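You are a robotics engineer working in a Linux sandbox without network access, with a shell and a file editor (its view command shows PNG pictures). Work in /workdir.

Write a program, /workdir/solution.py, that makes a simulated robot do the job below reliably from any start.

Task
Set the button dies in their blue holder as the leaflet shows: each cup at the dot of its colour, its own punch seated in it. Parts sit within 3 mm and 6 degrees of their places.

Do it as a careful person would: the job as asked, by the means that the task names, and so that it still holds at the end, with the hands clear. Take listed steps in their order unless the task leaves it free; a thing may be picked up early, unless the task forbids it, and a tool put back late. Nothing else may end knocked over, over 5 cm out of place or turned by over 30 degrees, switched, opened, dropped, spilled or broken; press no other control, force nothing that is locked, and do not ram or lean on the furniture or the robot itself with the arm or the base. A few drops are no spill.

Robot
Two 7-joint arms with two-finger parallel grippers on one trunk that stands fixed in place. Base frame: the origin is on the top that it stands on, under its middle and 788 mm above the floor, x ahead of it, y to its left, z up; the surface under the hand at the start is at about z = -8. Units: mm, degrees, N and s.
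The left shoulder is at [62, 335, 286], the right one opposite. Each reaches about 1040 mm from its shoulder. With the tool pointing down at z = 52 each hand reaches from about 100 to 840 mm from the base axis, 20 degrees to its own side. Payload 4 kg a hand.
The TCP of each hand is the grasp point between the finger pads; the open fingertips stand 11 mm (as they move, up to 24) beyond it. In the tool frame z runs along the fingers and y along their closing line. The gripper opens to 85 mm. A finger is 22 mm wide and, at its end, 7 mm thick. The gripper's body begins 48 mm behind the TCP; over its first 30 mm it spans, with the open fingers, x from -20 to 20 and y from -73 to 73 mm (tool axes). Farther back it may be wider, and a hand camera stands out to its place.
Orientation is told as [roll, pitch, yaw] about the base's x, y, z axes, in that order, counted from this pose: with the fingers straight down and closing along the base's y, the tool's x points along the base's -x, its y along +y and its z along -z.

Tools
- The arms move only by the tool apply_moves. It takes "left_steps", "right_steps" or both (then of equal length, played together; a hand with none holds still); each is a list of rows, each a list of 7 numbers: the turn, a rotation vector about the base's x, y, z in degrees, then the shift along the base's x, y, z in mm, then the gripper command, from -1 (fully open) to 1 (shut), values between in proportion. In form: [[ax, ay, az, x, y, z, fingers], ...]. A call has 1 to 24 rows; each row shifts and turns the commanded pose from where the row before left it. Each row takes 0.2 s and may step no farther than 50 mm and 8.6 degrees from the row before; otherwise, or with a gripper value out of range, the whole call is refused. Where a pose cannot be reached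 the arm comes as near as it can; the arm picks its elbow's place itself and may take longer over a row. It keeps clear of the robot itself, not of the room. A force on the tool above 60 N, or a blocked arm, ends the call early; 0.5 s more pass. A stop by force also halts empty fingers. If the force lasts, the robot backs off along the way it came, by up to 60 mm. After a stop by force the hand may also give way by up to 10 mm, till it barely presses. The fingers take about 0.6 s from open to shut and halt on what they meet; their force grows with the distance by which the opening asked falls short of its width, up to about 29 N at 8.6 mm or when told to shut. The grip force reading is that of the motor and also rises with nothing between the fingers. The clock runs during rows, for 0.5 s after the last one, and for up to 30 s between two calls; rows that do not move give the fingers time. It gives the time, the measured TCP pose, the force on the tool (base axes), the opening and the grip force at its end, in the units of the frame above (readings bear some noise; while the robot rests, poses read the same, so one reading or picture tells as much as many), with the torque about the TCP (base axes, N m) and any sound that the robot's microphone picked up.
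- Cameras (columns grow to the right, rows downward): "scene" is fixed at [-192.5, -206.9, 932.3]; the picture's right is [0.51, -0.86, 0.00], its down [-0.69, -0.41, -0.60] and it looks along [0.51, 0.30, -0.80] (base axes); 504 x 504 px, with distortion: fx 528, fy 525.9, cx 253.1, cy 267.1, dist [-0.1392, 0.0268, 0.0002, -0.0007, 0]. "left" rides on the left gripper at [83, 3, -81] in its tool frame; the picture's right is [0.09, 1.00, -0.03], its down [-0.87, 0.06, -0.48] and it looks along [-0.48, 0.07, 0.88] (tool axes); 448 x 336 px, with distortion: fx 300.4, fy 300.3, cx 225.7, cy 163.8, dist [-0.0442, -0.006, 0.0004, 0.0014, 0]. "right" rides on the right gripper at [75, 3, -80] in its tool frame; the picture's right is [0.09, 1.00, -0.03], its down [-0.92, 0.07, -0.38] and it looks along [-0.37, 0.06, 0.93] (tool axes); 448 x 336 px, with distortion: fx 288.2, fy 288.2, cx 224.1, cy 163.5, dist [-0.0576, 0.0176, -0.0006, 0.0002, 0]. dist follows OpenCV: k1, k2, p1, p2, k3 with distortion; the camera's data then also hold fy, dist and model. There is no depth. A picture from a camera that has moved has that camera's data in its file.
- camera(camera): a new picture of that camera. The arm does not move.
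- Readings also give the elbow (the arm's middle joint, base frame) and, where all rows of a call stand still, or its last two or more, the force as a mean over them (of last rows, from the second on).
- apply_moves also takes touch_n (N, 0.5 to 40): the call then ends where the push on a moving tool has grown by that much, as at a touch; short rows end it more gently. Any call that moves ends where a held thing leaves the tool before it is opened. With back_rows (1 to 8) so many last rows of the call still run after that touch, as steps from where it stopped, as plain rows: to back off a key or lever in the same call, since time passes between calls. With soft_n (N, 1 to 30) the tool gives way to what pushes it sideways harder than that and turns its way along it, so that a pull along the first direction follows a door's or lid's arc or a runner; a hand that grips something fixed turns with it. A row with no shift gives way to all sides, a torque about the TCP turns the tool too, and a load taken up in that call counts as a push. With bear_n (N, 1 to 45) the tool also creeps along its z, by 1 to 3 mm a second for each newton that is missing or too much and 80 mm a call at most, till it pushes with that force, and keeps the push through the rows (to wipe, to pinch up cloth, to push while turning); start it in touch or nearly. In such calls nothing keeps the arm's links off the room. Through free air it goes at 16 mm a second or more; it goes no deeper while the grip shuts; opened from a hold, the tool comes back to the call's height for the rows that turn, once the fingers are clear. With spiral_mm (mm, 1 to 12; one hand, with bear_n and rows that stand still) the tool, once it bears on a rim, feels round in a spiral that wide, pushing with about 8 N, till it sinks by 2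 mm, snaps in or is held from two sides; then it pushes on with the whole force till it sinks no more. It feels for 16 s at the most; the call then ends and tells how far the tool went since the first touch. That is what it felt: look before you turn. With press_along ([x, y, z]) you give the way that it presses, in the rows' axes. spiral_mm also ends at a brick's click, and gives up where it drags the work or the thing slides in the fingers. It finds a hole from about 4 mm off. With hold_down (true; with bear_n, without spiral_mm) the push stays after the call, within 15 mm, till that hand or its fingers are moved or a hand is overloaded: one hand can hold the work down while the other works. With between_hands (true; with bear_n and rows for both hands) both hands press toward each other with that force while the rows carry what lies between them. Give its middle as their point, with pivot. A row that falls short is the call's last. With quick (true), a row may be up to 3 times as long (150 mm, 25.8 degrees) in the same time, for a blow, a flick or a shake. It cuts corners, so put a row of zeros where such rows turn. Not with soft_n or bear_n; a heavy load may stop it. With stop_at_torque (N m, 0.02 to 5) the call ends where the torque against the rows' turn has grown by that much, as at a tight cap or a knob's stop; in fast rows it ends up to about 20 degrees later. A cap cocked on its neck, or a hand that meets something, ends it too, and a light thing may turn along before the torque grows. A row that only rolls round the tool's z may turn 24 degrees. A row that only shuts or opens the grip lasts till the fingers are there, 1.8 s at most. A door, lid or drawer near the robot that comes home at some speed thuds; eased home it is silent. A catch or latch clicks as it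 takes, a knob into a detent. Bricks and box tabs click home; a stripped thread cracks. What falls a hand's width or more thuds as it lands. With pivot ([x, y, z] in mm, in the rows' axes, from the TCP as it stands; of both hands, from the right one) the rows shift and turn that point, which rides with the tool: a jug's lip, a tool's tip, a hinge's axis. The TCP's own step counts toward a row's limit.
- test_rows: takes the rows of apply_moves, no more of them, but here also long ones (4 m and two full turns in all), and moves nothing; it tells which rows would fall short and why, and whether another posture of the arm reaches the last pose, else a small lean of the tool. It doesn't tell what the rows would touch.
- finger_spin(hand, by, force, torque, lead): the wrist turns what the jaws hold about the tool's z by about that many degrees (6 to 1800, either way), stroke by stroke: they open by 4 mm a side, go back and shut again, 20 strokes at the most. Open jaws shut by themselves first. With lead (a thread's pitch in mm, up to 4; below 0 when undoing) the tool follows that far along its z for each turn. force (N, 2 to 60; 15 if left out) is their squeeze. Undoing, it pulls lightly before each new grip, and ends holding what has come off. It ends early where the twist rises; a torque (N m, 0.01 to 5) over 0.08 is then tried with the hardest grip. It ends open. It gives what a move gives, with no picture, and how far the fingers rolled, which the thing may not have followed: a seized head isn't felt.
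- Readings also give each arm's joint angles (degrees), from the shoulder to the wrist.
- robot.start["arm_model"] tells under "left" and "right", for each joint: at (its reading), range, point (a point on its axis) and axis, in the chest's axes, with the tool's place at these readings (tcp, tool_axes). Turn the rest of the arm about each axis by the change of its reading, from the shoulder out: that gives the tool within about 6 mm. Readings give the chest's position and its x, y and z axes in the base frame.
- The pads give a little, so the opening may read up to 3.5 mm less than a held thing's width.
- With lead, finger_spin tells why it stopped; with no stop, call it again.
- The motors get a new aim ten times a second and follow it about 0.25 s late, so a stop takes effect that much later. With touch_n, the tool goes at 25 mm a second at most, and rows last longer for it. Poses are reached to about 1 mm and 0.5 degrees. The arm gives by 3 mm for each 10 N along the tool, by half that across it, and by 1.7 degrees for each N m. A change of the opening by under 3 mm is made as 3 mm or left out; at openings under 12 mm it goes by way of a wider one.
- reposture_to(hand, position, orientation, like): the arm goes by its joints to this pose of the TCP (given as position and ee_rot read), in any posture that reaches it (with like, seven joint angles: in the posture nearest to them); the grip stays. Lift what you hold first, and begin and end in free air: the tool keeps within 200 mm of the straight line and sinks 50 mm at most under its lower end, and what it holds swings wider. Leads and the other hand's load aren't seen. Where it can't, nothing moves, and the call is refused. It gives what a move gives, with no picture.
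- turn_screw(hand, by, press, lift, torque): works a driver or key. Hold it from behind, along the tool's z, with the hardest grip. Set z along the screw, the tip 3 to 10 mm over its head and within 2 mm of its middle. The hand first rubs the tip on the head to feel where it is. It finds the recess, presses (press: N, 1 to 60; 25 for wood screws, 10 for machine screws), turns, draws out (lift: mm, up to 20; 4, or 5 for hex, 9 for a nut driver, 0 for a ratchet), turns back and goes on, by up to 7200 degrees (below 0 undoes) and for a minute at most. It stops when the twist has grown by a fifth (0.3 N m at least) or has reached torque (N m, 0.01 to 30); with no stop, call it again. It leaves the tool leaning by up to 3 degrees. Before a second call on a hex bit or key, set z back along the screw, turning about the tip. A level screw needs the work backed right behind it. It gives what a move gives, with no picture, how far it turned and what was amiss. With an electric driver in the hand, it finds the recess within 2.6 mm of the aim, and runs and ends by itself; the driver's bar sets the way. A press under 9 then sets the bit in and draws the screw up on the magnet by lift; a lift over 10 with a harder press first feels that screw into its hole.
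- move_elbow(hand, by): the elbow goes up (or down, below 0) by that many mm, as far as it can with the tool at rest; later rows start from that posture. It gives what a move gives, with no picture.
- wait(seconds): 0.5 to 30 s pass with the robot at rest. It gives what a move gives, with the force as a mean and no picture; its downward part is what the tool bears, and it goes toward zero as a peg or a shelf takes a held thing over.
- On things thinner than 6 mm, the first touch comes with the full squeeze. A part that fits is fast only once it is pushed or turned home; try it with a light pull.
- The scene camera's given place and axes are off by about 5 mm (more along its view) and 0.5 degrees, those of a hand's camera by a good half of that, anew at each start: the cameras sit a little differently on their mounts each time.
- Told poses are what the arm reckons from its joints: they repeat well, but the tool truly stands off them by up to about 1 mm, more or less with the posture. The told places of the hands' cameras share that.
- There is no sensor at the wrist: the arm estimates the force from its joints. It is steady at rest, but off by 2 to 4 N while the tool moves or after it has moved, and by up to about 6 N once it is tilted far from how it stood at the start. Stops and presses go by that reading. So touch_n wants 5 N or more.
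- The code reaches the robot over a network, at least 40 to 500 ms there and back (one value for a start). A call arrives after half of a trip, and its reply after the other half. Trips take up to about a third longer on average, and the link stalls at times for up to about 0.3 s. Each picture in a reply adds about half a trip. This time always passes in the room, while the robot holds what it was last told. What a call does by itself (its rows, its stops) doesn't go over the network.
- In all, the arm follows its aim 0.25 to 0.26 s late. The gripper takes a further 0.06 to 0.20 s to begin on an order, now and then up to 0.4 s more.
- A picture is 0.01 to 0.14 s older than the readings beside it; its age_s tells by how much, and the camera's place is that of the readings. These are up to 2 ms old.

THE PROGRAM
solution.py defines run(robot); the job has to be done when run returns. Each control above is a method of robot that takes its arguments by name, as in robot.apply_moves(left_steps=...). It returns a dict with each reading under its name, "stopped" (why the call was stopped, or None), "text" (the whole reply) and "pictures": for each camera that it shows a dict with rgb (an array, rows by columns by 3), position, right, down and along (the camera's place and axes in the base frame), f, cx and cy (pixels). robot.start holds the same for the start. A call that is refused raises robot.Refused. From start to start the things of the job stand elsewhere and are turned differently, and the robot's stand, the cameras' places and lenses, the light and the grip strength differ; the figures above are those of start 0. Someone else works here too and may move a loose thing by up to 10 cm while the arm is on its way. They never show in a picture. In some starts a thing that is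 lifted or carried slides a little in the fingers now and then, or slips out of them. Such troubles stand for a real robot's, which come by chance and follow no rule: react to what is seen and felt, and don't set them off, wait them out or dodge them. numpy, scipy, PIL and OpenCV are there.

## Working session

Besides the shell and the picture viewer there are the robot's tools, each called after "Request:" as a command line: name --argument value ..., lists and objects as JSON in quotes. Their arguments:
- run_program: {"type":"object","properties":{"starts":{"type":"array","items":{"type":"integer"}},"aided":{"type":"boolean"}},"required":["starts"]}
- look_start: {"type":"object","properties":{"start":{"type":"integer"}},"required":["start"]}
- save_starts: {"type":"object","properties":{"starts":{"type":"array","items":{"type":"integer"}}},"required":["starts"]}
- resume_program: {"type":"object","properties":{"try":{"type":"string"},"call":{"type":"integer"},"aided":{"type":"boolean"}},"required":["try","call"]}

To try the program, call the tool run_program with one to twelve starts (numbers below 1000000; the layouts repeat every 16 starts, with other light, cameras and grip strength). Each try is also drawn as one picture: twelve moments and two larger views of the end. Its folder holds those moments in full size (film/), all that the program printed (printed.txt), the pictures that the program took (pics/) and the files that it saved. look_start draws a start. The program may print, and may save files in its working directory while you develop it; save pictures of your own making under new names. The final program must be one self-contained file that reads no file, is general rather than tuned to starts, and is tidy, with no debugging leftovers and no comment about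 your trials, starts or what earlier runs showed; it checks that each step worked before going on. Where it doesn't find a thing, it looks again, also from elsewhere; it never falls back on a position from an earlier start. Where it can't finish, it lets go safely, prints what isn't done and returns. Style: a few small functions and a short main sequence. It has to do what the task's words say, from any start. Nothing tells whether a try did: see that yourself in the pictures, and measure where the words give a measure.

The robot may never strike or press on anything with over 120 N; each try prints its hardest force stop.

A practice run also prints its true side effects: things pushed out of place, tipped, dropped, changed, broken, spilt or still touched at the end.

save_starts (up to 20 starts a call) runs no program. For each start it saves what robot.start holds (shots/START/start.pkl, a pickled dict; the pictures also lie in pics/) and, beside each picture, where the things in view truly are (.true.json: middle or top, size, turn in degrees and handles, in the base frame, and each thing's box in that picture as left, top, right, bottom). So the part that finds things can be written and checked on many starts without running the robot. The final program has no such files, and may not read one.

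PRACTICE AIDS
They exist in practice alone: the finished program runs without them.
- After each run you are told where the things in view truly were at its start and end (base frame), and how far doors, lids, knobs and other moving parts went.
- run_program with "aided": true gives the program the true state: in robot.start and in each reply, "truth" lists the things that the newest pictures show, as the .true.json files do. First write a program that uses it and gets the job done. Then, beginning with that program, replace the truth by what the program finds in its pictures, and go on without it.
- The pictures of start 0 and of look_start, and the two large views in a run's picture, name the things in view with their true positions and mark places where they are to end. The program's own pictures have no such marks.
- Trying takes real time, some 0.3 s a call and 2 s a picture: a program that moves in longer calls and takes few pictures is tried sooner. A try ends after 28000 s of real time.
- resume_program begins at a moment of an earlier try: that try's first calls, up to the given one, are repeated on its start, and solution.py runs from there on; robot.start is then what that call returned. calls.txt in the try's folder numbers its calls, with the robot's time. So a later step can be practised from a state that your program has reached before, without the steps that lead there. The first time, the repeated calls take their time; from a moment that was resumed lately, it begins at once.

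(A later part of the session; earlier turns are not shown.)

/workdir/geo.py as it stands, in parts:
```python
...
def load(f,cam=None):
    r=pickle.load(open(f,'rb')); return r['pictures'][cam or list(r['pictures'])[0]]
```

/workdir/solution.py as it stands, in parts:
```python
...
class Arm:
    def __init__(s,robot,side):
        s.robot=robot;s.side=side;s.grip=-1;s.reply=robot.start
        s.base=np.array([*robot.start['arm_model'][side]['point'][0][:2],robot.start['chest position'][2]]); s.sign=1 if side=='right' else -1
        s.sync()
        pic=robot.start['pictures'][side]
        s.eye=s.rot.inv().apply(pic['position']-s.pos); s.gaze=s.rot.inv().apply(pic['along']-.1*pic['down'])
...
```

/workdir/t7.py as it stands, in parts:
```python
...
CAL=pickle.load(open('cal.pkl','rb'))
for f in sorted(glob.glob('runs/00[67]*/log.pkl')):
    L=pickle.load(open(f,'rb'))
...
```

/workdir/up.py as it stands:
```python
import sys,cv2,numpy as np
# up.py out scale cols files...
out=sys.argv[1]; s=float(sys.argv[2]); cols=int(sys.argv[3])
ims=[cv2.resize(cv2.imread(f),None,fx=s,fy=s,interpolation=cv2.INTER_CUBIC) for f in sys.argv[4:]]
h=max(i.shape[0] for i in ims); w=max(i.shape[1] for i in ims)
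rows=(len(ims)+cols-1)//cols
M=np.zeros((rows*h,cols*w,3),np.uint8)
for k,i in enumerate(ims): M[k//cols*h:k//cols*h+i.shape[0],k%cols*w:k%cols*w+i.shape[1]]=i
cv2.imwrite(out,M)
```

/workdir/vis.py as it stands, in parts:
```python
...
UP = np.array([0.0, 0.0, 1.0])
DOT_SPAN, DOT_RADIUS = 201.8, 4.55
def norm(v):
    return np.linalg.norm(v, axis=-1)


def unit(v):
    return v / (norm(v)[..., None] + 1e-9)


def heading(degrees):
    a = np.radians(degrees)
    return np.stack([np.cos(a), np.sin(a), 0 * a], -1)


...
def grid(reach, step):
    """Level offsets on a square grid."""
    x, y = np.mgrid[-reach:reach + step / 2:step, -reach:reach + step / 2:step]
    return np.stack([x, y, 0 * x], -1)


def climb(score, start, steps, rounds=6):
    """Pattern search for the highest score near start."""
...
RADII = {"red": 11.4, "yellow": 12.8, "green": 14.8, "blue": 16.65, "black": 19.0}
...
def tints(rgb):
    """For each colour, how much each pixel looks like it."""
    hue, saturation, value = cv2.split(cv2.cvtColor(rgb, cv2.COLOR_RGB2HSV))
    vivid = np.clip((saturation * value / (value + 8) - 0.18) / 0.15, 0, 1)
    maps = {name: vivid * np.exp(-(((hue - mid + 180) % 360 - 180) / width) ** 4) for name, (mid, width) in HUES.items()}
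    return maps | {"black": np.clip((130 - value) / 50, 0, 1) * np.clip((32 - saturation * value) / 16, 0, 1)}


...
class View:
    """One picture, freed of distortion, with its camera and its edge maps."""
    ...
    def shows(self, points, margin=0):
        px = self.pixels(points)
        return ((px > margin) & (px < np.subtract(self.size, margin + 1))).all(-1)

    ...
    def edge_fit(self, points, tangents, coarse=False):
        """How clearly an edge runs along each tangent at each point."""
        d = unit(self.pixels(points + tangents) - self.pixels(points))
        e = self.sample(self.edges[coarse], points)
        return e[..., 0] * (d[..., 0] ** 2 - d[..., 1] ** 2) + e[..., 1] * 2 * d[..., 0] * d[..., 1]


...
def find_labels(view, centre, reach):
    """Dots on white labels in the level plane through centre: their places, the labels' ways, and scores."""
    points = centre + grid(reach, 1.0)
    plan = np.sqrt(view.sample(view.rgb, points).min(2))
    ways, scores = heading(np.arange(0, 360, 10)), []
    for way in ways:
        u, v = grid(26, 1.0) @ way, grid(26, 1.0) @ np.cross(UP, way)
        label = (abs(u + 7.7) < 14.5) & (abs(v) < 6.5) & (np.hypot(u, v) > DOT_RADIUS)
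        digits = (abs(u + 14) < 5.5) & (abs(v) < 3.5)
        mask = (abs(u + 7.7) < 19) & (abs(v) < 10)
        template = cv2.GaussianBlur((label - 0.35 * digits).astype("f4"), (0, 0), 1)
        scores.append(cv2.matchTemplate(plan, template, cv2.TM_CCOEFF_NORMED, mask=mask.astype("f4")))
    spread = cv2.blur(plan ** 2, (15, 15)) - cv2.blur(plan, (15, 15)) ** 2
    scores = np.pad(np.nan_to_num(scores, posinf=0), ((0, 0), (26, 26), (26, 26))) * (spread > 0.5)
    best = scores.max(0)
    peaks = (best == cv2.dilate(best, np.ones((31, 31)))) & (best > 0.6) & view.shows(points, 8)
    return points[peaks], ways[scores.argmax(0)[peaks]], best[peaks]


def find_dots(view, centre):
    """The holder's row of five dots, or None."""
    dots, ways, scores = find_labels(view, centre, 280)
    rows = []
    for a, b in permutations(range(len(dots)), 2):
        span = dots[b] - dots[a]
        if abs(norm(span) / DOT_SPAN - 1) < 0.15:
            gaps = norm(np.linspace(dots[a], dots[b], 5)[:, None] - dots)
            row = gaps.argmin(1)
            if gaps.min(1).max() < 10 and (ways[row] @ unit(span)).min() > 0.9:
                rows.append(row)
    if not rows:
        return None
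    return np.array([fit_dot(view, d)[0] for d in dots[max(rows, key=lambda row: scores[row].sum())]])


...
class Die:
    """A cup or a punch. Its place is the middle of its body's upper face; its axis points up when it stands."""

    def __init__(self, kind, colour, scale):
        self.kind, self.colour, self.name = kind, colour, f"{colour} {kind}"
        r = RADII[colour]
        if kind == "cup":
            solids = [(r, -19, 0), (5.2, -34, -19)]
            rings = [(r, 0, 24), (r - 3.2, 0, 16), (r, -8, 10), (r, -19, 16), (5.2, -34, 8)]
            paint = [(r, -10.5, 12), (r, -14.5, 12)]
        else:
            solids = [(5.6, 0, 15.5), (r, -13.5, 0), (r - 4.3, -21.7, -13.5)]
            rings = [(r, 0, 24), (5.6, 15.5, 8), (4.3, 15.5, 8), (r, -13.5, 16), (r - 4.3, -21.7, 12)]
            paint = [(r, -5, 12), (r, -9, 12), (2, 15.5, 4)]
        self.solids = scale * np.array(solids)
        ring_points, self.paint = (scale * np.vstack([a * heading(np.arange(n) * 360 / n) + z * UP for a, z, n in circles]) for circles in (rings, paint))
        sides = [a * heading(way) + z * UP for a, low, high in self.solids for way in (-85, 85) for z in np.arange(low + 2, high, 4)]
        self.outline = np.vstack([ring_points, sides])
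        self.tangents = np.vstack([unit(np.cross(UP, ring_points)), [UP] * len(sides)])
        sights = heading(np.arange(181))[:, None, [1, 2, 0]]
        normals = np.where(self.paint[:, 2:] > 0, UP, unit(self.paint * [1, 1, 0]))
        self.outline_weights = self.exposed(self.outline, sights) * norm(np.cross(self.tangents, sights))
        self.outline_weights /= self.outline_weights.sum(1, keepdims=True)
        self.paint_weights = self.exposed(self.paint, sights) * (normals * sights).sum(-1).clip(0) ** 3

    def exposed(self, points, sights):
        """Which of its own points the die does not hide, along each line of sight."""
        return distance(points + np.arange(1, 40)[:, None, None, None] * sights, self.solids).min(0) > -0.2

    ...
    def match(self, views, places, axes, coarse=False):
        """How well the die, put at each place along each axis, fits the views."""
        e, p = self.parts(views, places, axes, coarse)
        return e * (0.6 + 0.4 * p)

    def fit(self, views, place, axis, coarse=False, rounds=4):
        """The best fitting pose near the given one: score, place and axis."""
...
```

```bash
cd /workdir && cat > t8.py <<'E'
from vis import *
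import pickle,glob,time,collections
np.set_printoptions(suppress=True,precision=2,linewidth=190)
CAL=pickle.load(open('cal.pkl','rb'));G=collections.defaultdict(list)
ring=heading(np.arange(0,360,10.));tan=np.cross(UP,ring)
for f in sorted(glob.glob('runs/00[67]*/log.pkl')):
    L=pickle.load(open(f,'rb'))
    for side,kind,sg in (('right','cup',1),('left','punch',-1)):
        fix,d=CAL[f,side];s=norm(d[4]-d[0])/DOT_SPAN
        V=[View(e['pic'],fix) for e in L if e['side']==side and e['name']=='survey']
        for c in RADII:
            die=Die(kind,c,s);e=[e for e in L if e['name']=='pre '+die.name]
            if not e: continue
            e=e[0];t=e['truth'][die.name+' die'];p=np.array(t['centre'])+UP*s*(17 if kind=='cup' else 3.3);W=V+[View(e['pic'],fix)];W=[v for v in W if v.shows(p,20)]
            def sc(X): return np.mean([v.edge_fit(X[:,None,:3]+X[:,None,3:]*ring,tan).mean(1) for v in W],0)
            q=die.fit(W,p,UP)[1];x,val=climb(sc,[*q,RADII[c]*s],(.4,.4,.6,.2));G['r',kind,c].append(x[3]/s);G['h',kind].append((x[2]-d[0,2])/s);G['val',kind].append(val);G['fit-ring',kind].append(q-x[:3]);G['ring-true',kind].append(x[:3]-p)
            p=x[:3];r=x[3];v=W[-1];near=ring@unit((v.position-p)*[1,1,0]);zs=np.arange(-22,0,1.)
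            G['P out',kind].append(v.edge_fit((p+zs[:,None]*UP*s)[:,None]+r*ring[near>.3],tan[near>.3]).mean(1))
            if kind=='cup':
                rs=np.arange(1.5,6,.25);G['P r',kind].append(sc(np.c_[p+0*rs[:,None],r-rs*s]))
                G['P floor',kind].append(v.edge_fit((p+zs[:,None]*UP*s)[:,None]+(r-3.2*s)*ring[near<-.5],tan[near<-.5]).mean(1))
            else:
                for a in (4.3,5.6): G['P tip',a].append(sc(np.array([[*(p+UP*z*s),a*s] for z in np.arange(12,19,.5)])))
                G['P tipr',kind].append(sc(np.array([[*(p+UP*15.5*s),a*s] for a in np.arange(3.5,7,.25)])))
for k,v in G.items(): print(k,np.mean(v,0) if k[0][0]=='P' else np.percentile(v,[10,50,90],axis=0).T.ravel())
E
python3 t8.py
```

```text
('r', 'cup', 'red') [11.48 11.69 11.83]
('h', 'cup') [12.02 12.53 13.21]
('val', 'cup') [0.55 0.6  0.62]
('fit-ring', 'cup') [-0.23 -0.09  0.05 -0.1   0.    0.15 -0.    0.28  0.68]
('ring-true', 'cup') [-0.35 -0.01  0.47 -0.99 -0.24  0.46 -1.18 -0.51  0.35]
('P out', 'cup') [0.09 0.13 0.18 0.25 0.3  0.35 0.37 0.34 0.24 0.12 0.02 0.   0.06 0.17 0.25 0.25 0.18 0.11 0.09 0.14 0.26 0.42]
('P r', 'cup') [0.06 0.04 0.07 0.13 0.2  0.24 0.26 0.27 0.27 0.26 0.23 0.19 0.15 0.11 0.07 0.05 0.03 0.01]
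('P floor', 'cup') [ 0.15  0.18  0.22  0.26  0.3   0.33  0.34  0.32  0.28  0.24  0.23  0.27  0.3   0.23  0.05 -0.11 -0.18 -0.16 -0.06  0.1   0.27  0.38]
('r', 'cup', 'yellow') [12.86 13.04 13.21]
('r', 'cup', 'green') [14.78 14.96 15.08]
('r', 'cup', 'blue') [16.69 16.88 17.  ]
('r', 'cup', 'black') [19.05 19.33 19.5 ]
('r', 'punch', 'red') [11.61 11.66 11.76]
('h', 'punch') [-1.96 -1.33 -0.83]
('val', 'punch') [0.53 0.59 0.64]
('fit-ring', 'punch') [-0.06  0.01  0.11 -0.12  0.01  0.14 -0.14  0.24  0.62]
('ring-true', 'punch') [-0.63 -0.18  0.3  -0.33  0.15  0.93 -1.05 -0.22  0.77]
('P out', 'punch') [0.2  0.18 0.16 0.14 0.12 0.12 0.14 0.17 0.22 0.26 0.3  0.3  0.27 0.2  0.12 0.06 0.07 0.13 0.23 0.35 0.46 0.53]
('P tip', 4.3) [0.19 0.23 0.26 0.3  0.33 0.37 0.4  0.42 0.43 0.43 0.42 0.4  0.37 0.33]
('P tip', 5.6) [0.25 0.27 0.3  0.31 0.32 0.32 0.31 0.3  0.28 0.26 0.25 0.23 0.21 0.2 ]
('P tipr', 'punch') [0.32 0.37 0.4  0.42 0.42 0.4  0.38 0.35 0.32 0.28 0.23 0.17 0.12 0.07]
('r', 'punch', 'yellow') [12.89 13.04 13.12]
('r', 'punch', 'green') [14.81 14.97 15.06]
('r', 'punch', 'blue') [16.74 16.85 16.98]
('r', 'punch', 'black') [19.11 19.16 19.25]
```

```bash
cd /workdir && grep -E -A2 -B1 "TOUCH" runs/007_start19/out.txt | cut -c1-200 | head -24; python3 --version; python3 - <<'E'
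import pickle
d=pickle.load(open('/workdir/shots/3/start.pkl','rb'));print(d['arm_model']['left']['point'][:2],d['chest position'])
import glob,numpy as np
for f in sorted(glob.glob('/workdir/shots/*/start.pkl'))[:22:3]:
    d=pickle.load(open(f,'rb'));print(d['left_position'],d['left_ee_rot'],d['right_position'],d['right_ee_rot'],d['arm_model']['left']['point'][0],d['chest position'])
E
```

```text
SHORT [296.9 -16.3  62.5] r t 52.7 p [296.5, -15.6, 65.5] [0.1, -0.1, -84.9] F [0.5, -1.0, 2.1] o 39.1 88.1 J [63, 32, 14, 115, -14, 33, 55] stopped in row 21 (right hand): the force on the tool chang
TOUCH black cup [-0.4  0.7 -0. ]
jaw 53.0 r t 54.1 p [296.2, -15.6, 65.4] [0.1, -0.1, -84.9] F [-0.2, -0.7, 1.8] o 53.0 0.3 J [63, 32, 14, 115, -14, 33, 55]  
go [296.5 -15.6 128. ] r t 55.5 p [295.9, -15.9, 128.2] [0.1, -0.1, -84.9] F [-1.8, -0.2, -0.5] o 53.0 0.1 J [65, 25, 16, 112, -10, 43, 52]  
--
SHORT [292.   38.5  61.8] r t 75.7 p [291.9, 39.2, 64.9] [-0.3, 0.1, -85.0] F [-0.4, -1.6, 1.3] o 34.3 87.4 J [67, 36, 14, 107, -14, 38, 50] stopped in row 21 (right hand): the force on the tool chang
TOUCH blue cup [-0.1  0.7  0.1]
jaw 48.0 r t 76.9 p [291.9, 39.2, 64.8] [-0.3, 0.1, -85.0] F [-0.5, -1.5, 1.1] o 47.9 0.1 J [67, 36, 14, 107, -14, 38, 50]  
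go [291.9  39.2 128. ] r t 78.1 p [291.4, 38.2, 128.8] [-0.2, 0.1, -85.0] F [0.9, 0.1, -1.4] o 47.9 0.0 J [68, 29, 15, 104, -10, 47, 47]  
--
SHORT [288.5  90.4  59.2] r t 98.3 p [288.2, 90.3, 62.1] [0.1, 0.0, -85.2] F [-2.1, 0.1, 1.9] o 30.3 87.8 J [70, 40, 14, 99, -13, 42, 45] stopped in row 21 (right hand): the force on the tool changed 
TOUCH green cup [-0.3 -0.1 -0.1]
jaw 45.0 r t 99.8 p [288.9, 89.8, 62.2] [0.1, 0.0, -85.2] F [-1.6, -0.6, 1.3] o 45.2 0.1 J [70, 40, 14, 99, -13, 42, 45]  
go [288.2  90.3 128. ] r t 101.0 p [288.8, 90.4, 128.3] [0.2, 0.1, -85.2] F [-0.2, -0.4, -2.0] o 44.9 0.1 J [71, 34, 15, 95, -10, 51, 43]  
--
SHORT [284.6 142.8  61.9] r t 119.9 p [285.0, 143.7, 80.6] [-0.2, -0.2, -85.1] F [-1.1, -1.4, 0.7] o 26.5 88.0 J [72, 43, 13, 87, -12, 50, 40] stopped in row 16 (right hand): the force on the tool cha
TOUCH yellow cup [ 0.4  0.9 15.7]
spiral r t 126.1 p [283.2, 142.5, 65.0] [-0.1, 0.3, -85.0] F [0.2, -0.6, 1.1] o 26.5 87.7 J [72, 44, 12, 89, -12, 47, 40] stopped in row 2 (right hand): it sank and bears again, or is held from two si
SPIRAL yellow cup [-1.4 -0.3  0.1]
--
SHORT [279.5 188.5  62.2] r t 147.5 p [279.0, 188.9, 65.4] [0.2, 10.0, -85.0] F [0.0, -3.4, 1.5] o 23.1 88.1 J [68, 43, 7, 90, -16, 38, 43] stopped in row 21 (right hand): the force on the tool change
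TOUCH red cup [-0.5  0.4  0.2]
jaw 38.0 r t 148.7 p [279.0, 188.9, 65.3] [0.2, 10.0, -85.0] F [-0.1, -3.1, 1.2] o 38.4 0.1 J [68, 43, 7, 90, -16, 38, 43]  
go [279.  188.9 128. ] r t 150.0 p [279.3, 188.0, 127.7] [0.2, 10.0, -85.0] F [-0.9, -1.4, 0.1] o 38.1 0.1 J [69, 38, 8, 87, -14, 46, 41]  
Python 3.13.15
[[60.0, 330.0, -128.3], [58.6, 335.2, 0.0]] [0.0, -0.0, 285.8]
[395.3, 475.6, 332.1] [0.0, 0.0, -0.1] [375.5, 29.6, 271.4] [0.1, -0.1, 0.1] [60.0, 330.0, -128.3] [-0.2, 0.1, 285.7]
[452.4, 525.3, 311.6] [0.0, 0.0, 0.1] [375.3, 26.3, 349.8] [0.0, 0.0, 0.0] [60.0, 330.0, -128.3] [-0.1, 0.1, 285.7]
[419.2, 466.7, 308.4] [0.0, 0.0, 0.0] [375.9, 9.8, 261.3] [0.0, 0.0, 0.0] [60.0, 330.0, -128.3] [0.2, -0.1, 285.7]
[377.2, 501.1, 333.8] [0.0, -0.2, 0.0] [371.5, 59.5, 310.5] [0.0, 0.0, 0.0] [60.0, 330.0, -128.3] [-0.1, -0.2, 285.8]
[371.8, 447.3, 359.1] [-0.1, 0.0, 0.2] [375.5, 19.5, 309.4] [-0.2, 0.0, 0.0] [60.0, 330.0, -128.3] [0.1, -0.1, 285.8]
[410.9, 427.0, 311.9] [-0.3, -0.1, 0.1] [375.9, 14.9, 304.1] [0.0, 0.0, -0.1] [60.0, 330.0, -128.3] [0.2, 0.1, 285.9]
[365.4, 509.8, 373.2] [0.0, -0.2, 0.0] [369.1, 72.3, 282.0] [0.0, 0.0, -0.1] [60.0, 330.0, -128.3] [-0.0, 0.2, 285.8]
[421.5, 464.3, 271.3] [0.0, -0.1, 0.0] [375.1, 24.5, 356.7] [0.0, 0.1, 0.0] [60.0, 330.0, -128.3] [0.0, -0.0, 285.9]
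```

```bash
cd /workdir && ls runs/007_start19 runs/007_start19/film && python3 up.py v/a.png 1 3 $(ls runs/007_start19/film/* | sed -n '2p;3p;5p;8p;9p;11p')
```

```text
runs/007_start19:
calls.txt
film
film.png
log.pkl
out.txt
pics
printed.txt
solution.py

runs/007_start19/film:
00_0s.png
01_18s.png
02_37s.png
03_65s.png
04_82s.png
05_98s.png
06_120s.png
07_147s.png
08_176s.png
09_222s.png
10_267s.png
11_303s.png
```

View /workdir/v/a.png

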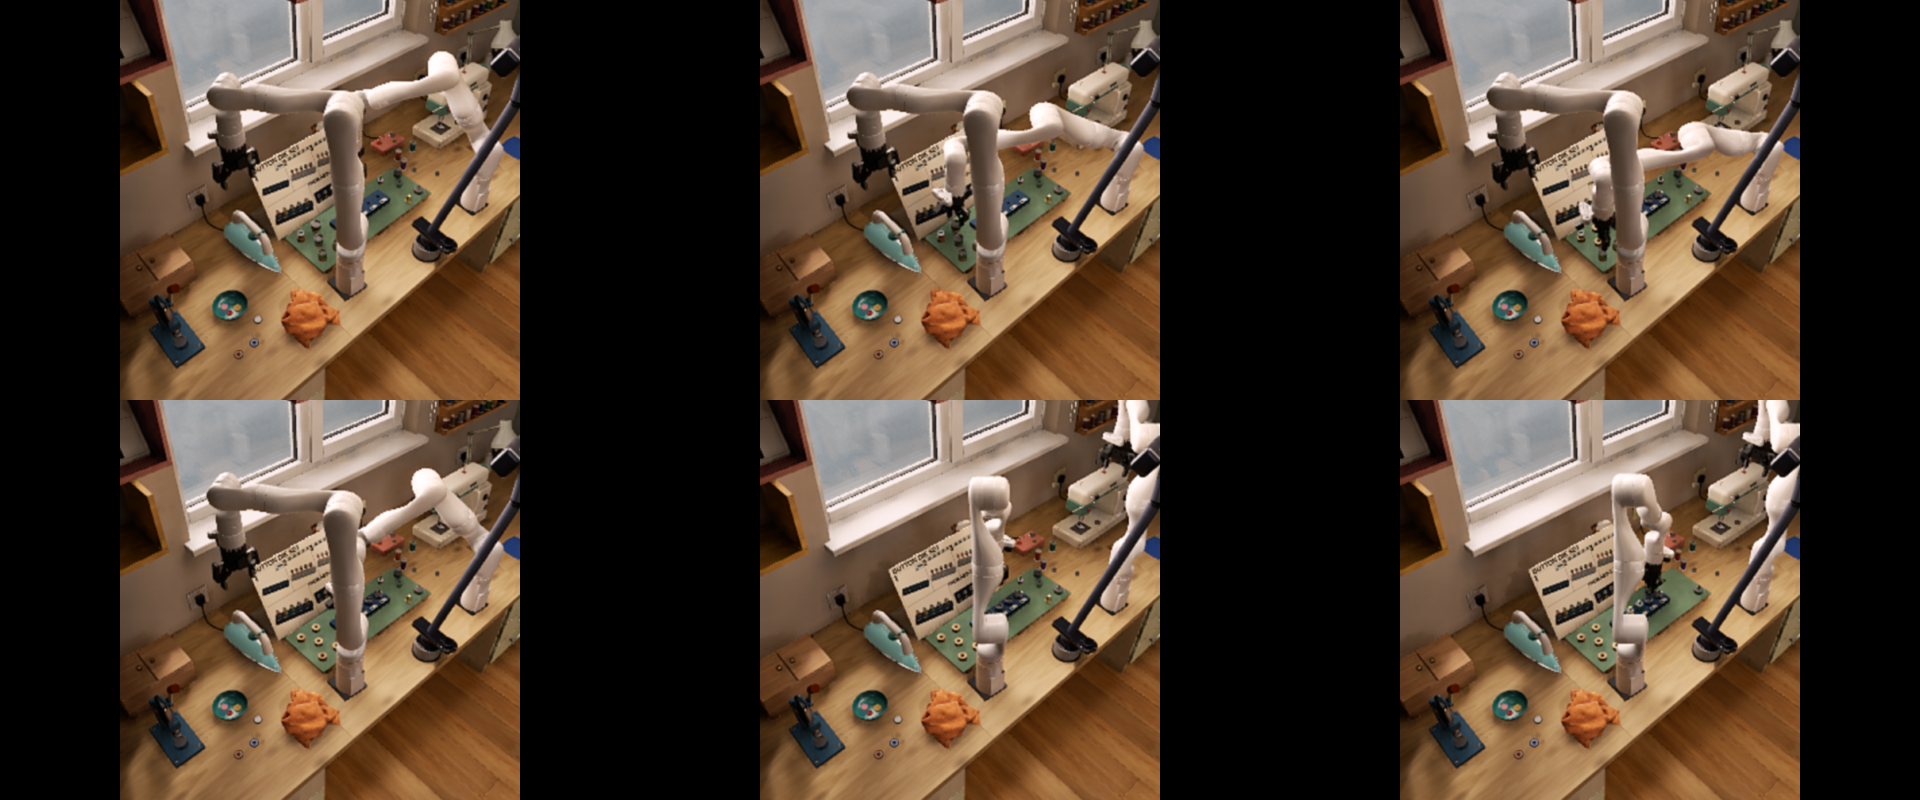

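```bash
cd /workdir && cat > sol.py <<'E'
"""Set the button dies in their holder: each cup at the dot of its colour, then each punch in its cup.

An arm cannot reach down close to its own shoulder, so each takes the dies on the far side of the holder.
Lengths are in mm and angles in degrees. The sizes of things are nominal; their scale is measured on the holder.
"""
from collections import namedtuple
from itertools import pairwise, permutations, product

import cv2
import numpy as np
from scipy.optimize import least_squares, linear_sum_assignment
from scipy.spatial.transform import Rotation as Rot

AHEAD, LEFT, UP = np.eye(3)
RADII = {"red": 11.5, "yellow": 12.9, "green": 14.85, "blue": 16.75, "black": 19.1}
HUES = {"red": (4, 20), "yellow": (47, 14), "green": (115, 40), "blue": (205, 40)}  # middle, half width
DOT_SPAN, DOT_RADIUS, DOT_TO_HOLE = 201.8, 4.55, np.array([28.8, -7.4, 0])
HOLDER_SIZE, DOTS_TO_MIDDLE = np.array([66, 261.6, 22.8]), np.array([24.5, -11.4, -11.4])
BOARD_SIZE, BOARD_MIDDLE = np.array([213, 587, 24]), np.array([-5, 0, -34.8])  # from the holder's top
SEAT_HEIGHT = {"cup": 19, "punch": 32.5}  # of a seated die's place over the holder
SEAT_DEPTH = {"cup": 15, "punch": 8.5}  # how far a die sinks into its seat
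FIELD = {"cup": 220, "punch": -220}  # how far left of the holder the search for the loose dies begins
POSTS = [([60, 330, 0], 65), ([60, -330, 0], 65), ([0, 0, 0], 65)]  # the arms' feet and the camera's mast
PAD, WRIST = 15.8, 310  # the pads' holding spot lies beyond the TCP, the wrist behind it
CLEAR_DOT, CLEAR_DIE = 0.35, 0.22  # least scores that count as seen

Pose = namedtuple("Pose", "position rot")
Sighting = namedtuple("Sighting", "score place axis")
Hold = namedtuple("Hold", "cost pitch tcp width opening")  # the hand in the die's own frame


class Trouble(Exception):
    """A step did not work."""


# Geometry

def norm(v):
    return np.linalg.norm(v, axis=-1)


def unit(v):
    return v / (norm(v)[..., None] + 1e-9)


def heading(degrees):
    a = np.radians(degrees)
    return np.stack([np.cos(a), np.sin(a), 0 * a], -1)


def bearing(v):
    return np.degrees(np.arctan2(v[..., 1], v[..., 0]))


def tilt(axis):
    return np.degrees(np.arccos(np.clip(axis[..., 2], -1, 1)))


def turn(yaw, lean=(0, 0, 0)):
    """A turn about the vertical, then a lean about a level axis."""
    return Rot.from_rotvec(lean, degrees=True) * Rot.from_rotvec(np.multiply.outer(yaw, UP), degrees=True)


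def lean_to(axis):
    return tilt(axis)[..., None] * unit(np.cross(UP, axis))


def yaw_of(rot):
    return 2 * bearing(rot.as_quat()[..., [3, 2]])


def grid(reach, step):
    """Level offsets on a square grid."""
    x, y = np.mgrid[-reach:reach + step / 2:step, -reach:reach + step / 2:step]
    return np.stack([x, y, 0 * x], -1)


def box_distance(points, size):
    """From points to a box round the origin; negative inside."""
    beyond = abs(points) - size / 2
    return norm(beyond.clip(0)) + beyond.max(-1).clip(None, 0)


def solid_distance(points, solids, axis=UP):
    """From points to the nearest of some cylinders (radius, bottom, top) on one axis; negative inside."""
    along = points @ axis
    off = np.sqrt(abs((points ** 2).sum(-1) - along ** 2))
    beyond = [(off - radius, np.maximum(bottom - along, along - top)) for radius, bottom, top in solids]
    return np.min([np.hypot(a.clip(0), b.clip(0)) + np.maximum(a, b).clip(None, 0) for a, b in beyond], 0)


def climb(score, start, steps, rounds=4):
    """Pattern search near start: the highest score and where it is."""
    best = np.array(start, float)
    moves = np.array(list(product(*[(0, -step, step) if step else (0,) for step in steps])))
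    while rounds:
        values = score(best + moves)
        best += moves[values.argmax()]
        if not values.max() > values[0] + 1e-3:
            moves, rounds = moves / 2, rounds - 1
    return values.max(), best


# Pictures

def tints(rgb):
    """For each colour, how much each pixel looks like it."""
    hue, saturation, value = cv2.split(cv2.cvtColor(rgb, cv2.COLOR_RGB2HSV))
    vivid = np.clip((saturation * value / (value + 8) - 0.1) / 0.15, 0, 1)
    maps = {name: vivid * np.exp(-(((hue - mid + 180) % 360 - 180) / width) ** 4) for name, (mid, width) in HUES.items()}
    return maps | {"black": np.clip((170 - value) / 70, 0, 1) * np.clip((28 - saturation * value) / 16, 0, 1)}


def edge_maps(rgb):
    """A fine and a coarse map of the edges, as vectors at twice their angle, whatever their contrast."""
    soft = cv2.GaussianBlur(np.sqrt(rgb + 8), (0, 0), 0.7)
    gx, gy = cv2.Scharr(soft, -1, 1, 0) / 32, cv2.Scharr(soft, -1, 0, 1) / 32
    field = np.dstack([(gy * gy - gx * gx).sum(2), (-2 * gx * gy).sum(2)])
    strength = np.sqrt(norm(field)) + 1e-6
    field /= (strength * (cv2.dilate(strength, np.ones((5, 5))) + 0.15))[..., None]
    return [cv2.GaussianBlur(field, (0, 0), s) - 0.5 * cv2.GaussianBlur(field, (0, 0), s + 2.5) for s in (0.5, 1.5)]


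class View:
    """One picture of a hand's camera, freed of distortion and colour cast."""

    def __init__(self, pic, mount_error, white):
        self.lens = np.array([[pic["f"], 0, pic["cx"]], [0, pic.get("fy", pic["f"]), pic["cy"]], [0, 0, 1]])
        self.size = pic["rgb"].shape[1::-1]
        self.rgb = (cv2.undistort(pic["rgb"], self.lens, np.array(pic.get("dist", np.zeros(5)))) / white).astype("f4")
        self.edges, self.tints = edge_maps(self.rgb), tints(self.rgb)
        self.told = Pose(np.array(pic["position"]), Rot.from_matrix(np.c_[pic["right"], pic["down"], pic["along"]]))
        self.correct(mount_error)

    def correct(self, mount_error):
        self.position = self.told.position + self.told.rot.apply(mount_error[:3])
        self.matrix = (self.told.rot * Rot.from_rotvec(mount_error[3:], degrees=True)).as_matrix() @ self.lens.T

    def pixels(self, points):
        rays = (points - self.position) @ self.matrix
        return rays[..., :2] / rays[..., 2:].clip(1)

    def shows(self, points):
        """Whether the points are in the picture, and not in its lower corners, which the fingers fill."""
        x, y = np.moveaxis(self.pixels(points) / self.size - 0.5, -1, 0)
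        return (abs(y) < 0.46) & (abs(x) < np.where(y < 0.15, 0.47, 0.18))

    def sample(self, image, points):
        return cv2.remap(image, self.pixels(points).astype("f4"), None, cv2.INTER_LINEAR)

    def edge_fit(self, points, tangents, coarse=False):
        """How clearly an edge runs along each tangent at each point."""
        d = unit(self.pixels(points + tangents) - self.pixels(points))
        e = self.sample(self.edges[coarse], points)
        return e[..., 0] * (d[..., 0] ** 2 - d[..., 1] ** 2) + e[..., 1] * 2 * d[..., 0] * d[..., 1]

    def dot_fit(self, centres):
        """How clearly a dot shows round each centre."""
        ring = heading(np.arange(0, 360, 10))
        fits = self.edge_fit(centres.reshape(-1, 1, 3) + DOT_RADIUS * ring, np.cross(UP, ring))
        return fits.mean(1).reshape(centres.shape[:-1])


# The holder's dots

def fit_dot(view, guess):
    tries = guess + grid(3, 0.5).reshape(-1, 3)
    return climb(view.dot_fit, tries[view.dot_fit(tries).argmax()], (0.3, 0.3, 0))


def find_labels(view, centre, reach):
    """Dots on white labels in the level plane through centre: their places, the labels' ways, and scores."""
    points = centre + grid(reach, 1.0)
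    plan = np.sqrt(view.sample(view.rgb, points).min(2))
    ways, scores = heading(np.arange(0, 360, 10)), []
    for way in ways:
        u, v = grid(26, 1.0) @ way, grid(26, 1.0) @ np.cross(UP, way)
        label = (abs(u + 7.7) < 14.5) & (abs(v) < 6.5) & (np.hypot(u, v) > DOT_RADIUS)
        digits = (abs(u + 14) < 5.5) & (abs(v) < 3.5)
        mask = (abs(u + 7.7) < 19) & (abs(v) < 10)
        template = cv2.GaussianBlur((label - 0.35 * digits).astype("f4"), (0, 0), 1)
        scores.append(cv2.matchTemplate(plan, template, cv2.TM_CCOEFF_NORMED, mask=mask.astype("f4")))
    spread = cv2.blur(plan ** 2, (15, 15)) - cv2.blur(plan, (15, 15)) ** 2
    scores = np.pad(np.nan_to_num(scores, posinf=0), ((0, 0), (26, 26), (26, 26))) * (spread > 0.5)
    best = scores.max(0)
    peaks = (best == cv2.dilate(best, np.ones((31, 31)))) & (best > 0.6)
    return points[peaks], ways[scores.argmax(0)[peaks]], best[peaks]


def find_dots(view, centre):
    """The holder's row of five dots, or None."""
    dots, ways, scores = find_labels(view, centre, 280)
    rows = []
    for first, last in permutations(dots, 2):
        if abs(norm(last - first) / DOT_SPAN - 1) < 0.15:
            gaps = norm(np.linspace(first, last, 5)[:, None] - dots)
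            row = gaps.argmin(1)
            if gaps.min(1).max() < 10 and (ways[row] @ unit(last - first)).min() > 0.9:
                rows.append(row)
    if not rows:
        return None
    return np.array([fit_dot(view, dot)[1] for dot in dots[max(rows, key=lambda row: scores[row].sum())]])


def calibrate(views, dots):
    """The camera's mounting error and the dots' places that fit several views of the dots best."""
    sights = []
    for view in views:
        labels = find_labels(view, dots[2], 150)[0]
        for i, dot in enumerate(dots):
            fits = [fit_dot(view, label) for label in labels[norm(labels - dot) < 20]]
            sights += [(view, i, view.pixels(place)) for score, place in fits if score > CLEAR_DOT]

    def places(x):
        return np.c_[x[7:].reshape(5, 2), np.full(5, x[6])]

    def misfit(x):
        for view in views:
            view.correct(x[:6])
        errors = [view.pixels(places(x)[i]) - pixel for view, i, pixel in sights]
        return np.r_[np.ravel(errors) / 0.5, x[:3] / 3, x[3:6] / 0.3]

    fit = least_squares(misfit, np.r_[np.zeros(6), dots[0, 2], dots[:, :2].ravel()], loss="soft_l1")
    if len(sights) < 15 or np.percentile(abs(fit.fun), 90) > 3:
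        raise Trouble("the views of the holder disagree")
    return fit.x[:6], places(fit.x)


def label_white(views, dots):
    paper = dots[1:4, None] + (DOT_RADIUS + 1.3) * heading(np.arange(0, 360, 10))
    white = np.median([np.percentile(view.sample(view.rgb, paper), 70, axis=(0, 1)) for view in views], 0)
    return white / white.mean()


def dot_colours(view, dots):
    patches = dots[:, None] + grid(2, 1).reshape(-1, 3)
    likeness = np.transpose([view.sample(view.tints[colour], patches).mean(1) for colour in RADII])
    return [list(RADII)[i] for i in linear_sum_assignment(likeness, maximize=True)[1]]


# The dies

def circles(table):
    return np.vstack([radius * heading(np.arange(count) * 360 / count) + z * UP for radius, z, count in table])


class Die:
    """A cup or a punch. Its place is the middle of its body's upper face; its axis points up when it stands."""

    def __init__(self, kind, colour, scale, place):
        self.kind, self.colour, self.name = kind, colour, f"{colour} {kind}"
        self.place, self.axis, self.seen, self.seated = place, UP, False, False
        r = RADII[colour]
        if kind == "cup":
            solids = [(r, -19, 0), (5.2, -34, -19)]
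            rims = [(r, 0, 28), (r - 3.3, 0, 16), (r, -7.5, 10), (r, -16.7, 12), (r, -19, 10), (5.2, -34, 8)]
            paint = [(r, -10.5, 12), (r, -14, 12)]
        else:
            solids = [(5.6, 0, 15.3), (r, -13.5, 0), (r - 4.3, -21.7, -13.5)]
            rims = [(r, 0, 28), (5.6, 14.8, 8), (4.4, 15.8, 10), (r, -11.5, 12), (r, -13.5, 10), (r - 4.3, -21.7, 12)]
            paint = [(r, -5, 12), (r, -9, 12), (2, 15.8, 4)]
        self.solids, rims, self.paint = scale * np.array(solids), scale * circles(rims), scale * circles(paint)
        sides = [radius * heading(way) + z * UP
                 for radius, bottom, top in self.solids for way in (-85, 85) for z in np.arange(bottom + 2, top, 4)]
        self.outline = np.vstack([rims, sides])
        self.tangents = np.vstack([unit(np.cross(UP, rims)), [UP] * len(sides)])
        sights = heading(np.arange(181))[:, None, [1, 2, 0]]
        normals = np.where(self.paint[:, 2:] > 0, UP, unit(self.paint * [1, 1, 0]))
        self.paint_weights = self.exposed(self.paint, sights) * (normals * sights).sum(-1).clip(0) ** 3
        self.outline_weights = self.exposed(self.outline, sights) * norm(np.cross(self.tangents, sights))
        self.outline_weights /= self.outline_weights.sum(1, keepdims=True)

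    def exposed(self, points, sights):
        """Which of its own points the die does not hide, along each line of sight."""
        return solid_distance(points + np.arange(1, 40)[:, None, None, None] * sights, self.solids).min(0) > -0.2

    def resting(self, spots, axis):
        """Its place when it rests on a spot with this axis."""
        return spots + UP * (self.solids[:, :1] * norm(axis[:2]) - self.solids[:, 1:] * axis[2]).max()

    def evidence(self, view, places, axes, coarse):
        """The fit of its edges and of its paint in one view, each with how much of them is in sight."""
        sight = unit(view.position - places)
        axes = np.broadcast_to(axes, sight.shape)
        across = unit(np.cross(axes, sight))
        frames = np.stack([np.cross(across, axes), across, axes], 1)
        angle = np.degrees(np.arccos((axes * sight).sum(1))).astype(int)
        edges = view.edge_fit(places[:, None] + self.outline @ frames, self.tangents @ frames, coarse)
        paint = view.sample(view.tints[self.colour], places[:, None] + self.paint @ frames)
        lengths, areas = self.outline_weights[angle], self.paint_weights[angle]
        return view.shows(places) * [term.sum(1) for term in (edges * lengths, lengths, paint * areas, areas)]

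    def match(self, views, places, axes, coarse=False):
        """How well the die, put at each place along each axis, fits the views."""
        edges, length, paint, area = sum(self.evidence(view, places, axes, coarse) for view in views)
        return edges / length.clip(min(len(views), 2)) * (0.6 + 0.4 * (paint + 0.25) / (area + 0.5))

    def shift_fit(self, views, place, axis):
        """The best fit near place with this axis. A single view leaves the height as it is."""
        tries = place + grid(3, 1).reshape(-1, 3)
        start = tries[self.match(views, tries, axis).argmax()]
        return Sighting(*climb(lambda x: self.match(views, x, axis), start, (1, 1, len(views) > 1)), axis)

    def fit(self, views, place, axis):
        """The best fit near place and axis."""
        sideways = np.linalg.svd(axis[None])[2][1:]

        def pose(x):
            axes = unit(axis + x[..., 3:] @ sideways)
            return x[..., :3] + 4 * (axes - axis), axes

        score, x = climb(lambda x: self.match(views, *pose(x)), [*place, 0, 0], (1, 1, 1, 0.08, 0.08))
        place, axis = pose(x)
        return self.shift_fit(views, place, UP) if tilt(axis) < 12 else Sighting(score, place, axis)

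    def guesses(self, view, views, spots, axes):
        """Rough fits in one view, each slid along its line of sight to where it suits all views."""
        spots = spots[view.shows(spots)]
        scores = np.array([self.match([view], self.resting(spots, axis), axis, True) for axis in axes])
        for _ in range(8 + len(axes) // 2):
            a, s = np.unravel_index(scores.argmax(), scores.shape)
            scores[np.ix_(axes @ axes[a] > 0.8, norm(spots - spots[s]) < 8)] = -1
            place = self.resting(spots[s], axes[a])
            line = place + np.arange(-30, 31, 2)[:, None] * unit(view.position - place)
            fits = self.match(views, line, axes[a], True)
            yield Sighting(fits.max(), line[fits.argmax()], axes[a])

    def search(self, views, spots, axes):
        """Its best fits on or near these spots, the very best first."""
        guesses = [guess for view in views for guess in self.guesses(view, views, spots, axes)]
        guesses = sorted(guesses, key=lambda guess: -guess.score)[:6 + len(axes) // 4]
        return sorted((self.fit(views, place, axis) for _, place, axis in guesses), key=lambda fit: -fit.score)


class Bench:
    """What is known of the holder, of the board under it and of the dies."""

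    def __init__(self, dots, colours):
        self.dots, self.colours, self.scale = dots, colours, norm(dots[4] - dots[0]) / DOT_SPAN
        self.yaw = (bearing(dots[4] - dots[0]) % 180) - 90
        self.origin = np.r_[self.holder().position[:2], dots[0, 2]]
        self.dies = [Die(kind, colour, self.scale, self.spot(0, FIELD[kind])) for kind in FIELD for colour in colours]
        self.collars = []

    def holder(self):
        rot = turn(bearing(self.dots[4] - self.dots[0]) - 90)
        return Pose(self.dots.mean(0) + rot.apply(self.scale * DOTS_TO_MIDDLE), rot)

    def spot(self, ahead, left, up=0):
        return self.origin + turn(self.yaw).apply(self.scale * np.array([ahead, left, up]))

    def seat(self, die):
        offset = self.scale * (DOT_TO_HOLE + SEAT_HEIGHT[die.kind] * UP)
        return self.dots[self.colours.index(die.colour)] + self.holder().rot.apply(offset)

    def boxes(self):
        return [(self.spot(*BOARD_MIDDLE), turn(self.yaw), self.scale * BOARD_SIZE),
                (*self.holder(), self.scale * HOLDER_SIZE)]

    def floor(self, points):
        """The spots under the points on the table, the board or the holder."""
        height = np.full(points.shape[:-1], self.spot(*BOARD_MIDDLE - BOARD_SIZE / 2)[2])
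        for middle, rot, size in self.boxes():
            over = (abs((points - middle) @ rot.as_matrix()) < size / 2)[..., :2].all(-1)
            height = np.where(over, middle[2] + size[2] / 2, height)
        return points + (height - points[..., 2])[..., None] * UP

    def spots(self, centre):
        return self.floor(centre + grid(135, 2.5).reshape(-1, 3))

    def gaps(self, points, but=None):
        """The distances from the points to each thing in the way."""
        gaps = [points[..., 2] - self.spot(*BOARD_MIDDLE - BOARD_SIZE / 2)[2],
                (points - self.spot(100, 0, -45)) @ (0.5 * UP - 0.866 * heading(self.yaw))]  # the leaning leaflet
        gaps += [box_distance((points - middle) @ rot.as_matrix(), size) for middle, rot, size in self.boxes()]
        gaps += [solid_distance(points - foot, [(radius, -50, 700)]) for foot, radius in POSTS]
        gaps += [solid_distance(points - foot, [(15, 0, 17)]) for foot in self.collars]
        others = [die for die in self.dies if die.seen and die is not but]
        return np.array(gaps + [solid_distance(points - die.place, die.solids, die.axis) for die in others])

    def free_spots(self, die):
        """Spots on the board in front of the holder with room for a die, the nearest first."""
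        spots = self.floor(np.array([self.spot(-66, left) for left in range(-160, 161, 40)]))
        spots = spots[self.gaps(spots + 15 * UP, die)[3:].min(0) > 28]
        return sorted(spots, key=lambda spot: norm(spot - die.place))

    def follow_holder(self, views, near):
        """Follow a small shift and turn of the holder by its dots; False if they are not there."""
        def moved(x):
            arms = self.dots - near
            angle = np.radians(x[..., None, 2:])
            return self.dots + x[..., None, :] * [1, 1, 0] + angle * np.cross(UP, arms + angle / 2 * np.cross(UP, arms))

        def score(x):
            return sum(view.dot_fit(moved(x)).clip(0.2).sum(1) for view in views) - 0.01 * abs(x[:, 2])

        tries = (grid(10, 1).reshape(-1, 1, 3) + np.arange(-5, 6)[:, None] * UP).reshape(-1, 3)
        dots = moved(climb(score, tries[score(tries).argmax()], (0.5, 0.5, 0.5))[1])
        if not all(view.dot_fit(dots).max() > CLEAR_DOT for view in views):
            return False
        self.move_holder(dots)
        return True

    def move_holder(self, dots):
        self.dots = dots
        for die in self.dies:
            if die.seated:
                die.place = self.seat(die)

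    def note(self, die, views, fit):
        """Take a fit as the die's pose if it is clear and no other die suits it better."""
        refit = Die.fit if len(views) > 1 else Die.shift_fit
        rivals = (refit(other, views, fit.place, fit.axis).score for other in self.dies if other is not die)
        die.seen = fit.score > CLEAR_DIE and all(rival < fit.score for rival in rivals)
        if die.seen:
            die.place, die.axis = fit.place, fit.axis
        die.seated = die.seen and norm(die.place - self.seat(die)) < 3 and tilt(die.axis) < 6
        return die.seen


# The arms

def finger_balls(opening):
    """Balls (x, y, z, radius) that fill the fingers. In the hand's frame y is the closing line and z points back."""
    one = [(x, y, -22.3, 1.5) for x in (-9.5, -3, 3, 9.5) for y in (1.5, 5.5)]
    one += [(x, 3.5, z, 3.5) for x in (-7.5, 7.5) for z in (-16, -9, -2)] + [(0, 6, 12, 11), (0, 14, 28, 16)]
    balls = np.array(one) + np.multiply.outer(opening, [[0, 0.5, 0, 0]])
    return np.concatenate([balls, balls * [1, -1, 1, 1]], -2)


class Arm:
    def __init__(self, robot, side):
        self.robot, self.side, self.reply = robot, side, robot.start
        self.own_side = 1 if side == "left" else -1
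        self.shoulder = np.r_[robot.start["arm_model"][side]["point"][0][:2], robot.start["chest position"][2]]
        self.aim, self.asked, self.load = self.pose(), 85, None
        self.mount_error, self.white = np.zeros(6), np.ones(3)
        pic = robot.start["pictures"][side]
        self.eye, self.gaze = self.aim.rot.inv().apply([pic["position"] - self.aim.position, pic["along"] - 0.1 * pic["down"]])
        self.body = np.array([(*self.eye - 12 * self.gaze, 28), (0, 0, 68, 20), (0, 53, 65, 20), (0, -53, 65, 20),
                              (-55, 30, 165, 25), (-55, -30, 165, 25), *[(0, 0, z, 45) for z in (120, 180, 245, WRIST)]])

    def read(self, name):
        return np.array(self.reply[f"{self.side}_{name}"], float)

    def pose(self):
        return Pose(self.read("position"), Rot.from_euler("xyz", self.read("ee_rot"), degrees=True))

    def view(self):
        return View(self.robot.camera(camera=self.side)["pictures"][self.side], self.mount_error, self.white)

    def twist(self, position, rot):
        """The hand's turn from the middle of the last joint's range."""
        return (yaw_of(rot) - bearing(position - self.shoulder)) % 360 - 180

    def trace(self, stops, step, swing=6.8):
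        """Small steps from the commanded pose through the stops, never past the last joint's end."""
        marks = [np.r_[position, lean_to(rot.apply(UP)), self.twist(position, rot) + 180 + bearing(position - self.shoulder)]
                 for position, rot in [self.aim, *stops]]
        legs = [np.linspace(a, b, int(max(norm((b - a)[:3]) / step, norm((b - a)[3:]) / swing)) + 2)[1:]
                for a, b in pairwise(marks)]
        path = np.vstack([marks[0], *legs])
        return Pose(path[:, :3], turn(path[:, 6], path[:, 3:6]))

    def rows(self, path):
        turns = (path.rot[1:] * path.rot[:-1].inv()).as_rotvec(degrees=True)
        return np.c_[turns, np.diff(path.position, axis=0), np.full(len(turns), 1 - self.asked / 42.5)].tolist()

    def reaches(self, stops):
        return "short" not in self.robot.test_rows(**{f"{self.side}_steps": self.rows(self.trace(stops, 500, 45))})["text"]

    def play(self, rows, **options):
        """Run rows; False if they were stopped."""
        self.reply = self.robot.apply_moves(**{f"{self.side}_steps": rows}, **options)
        if self.reply["stopped"]:
            self.aim = self.pose()
        if self.load and self.read("opening") < 5:
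            self.load.place, self.load.seen, self.load, self.aim = self.read("position"), False, None, self.pose()
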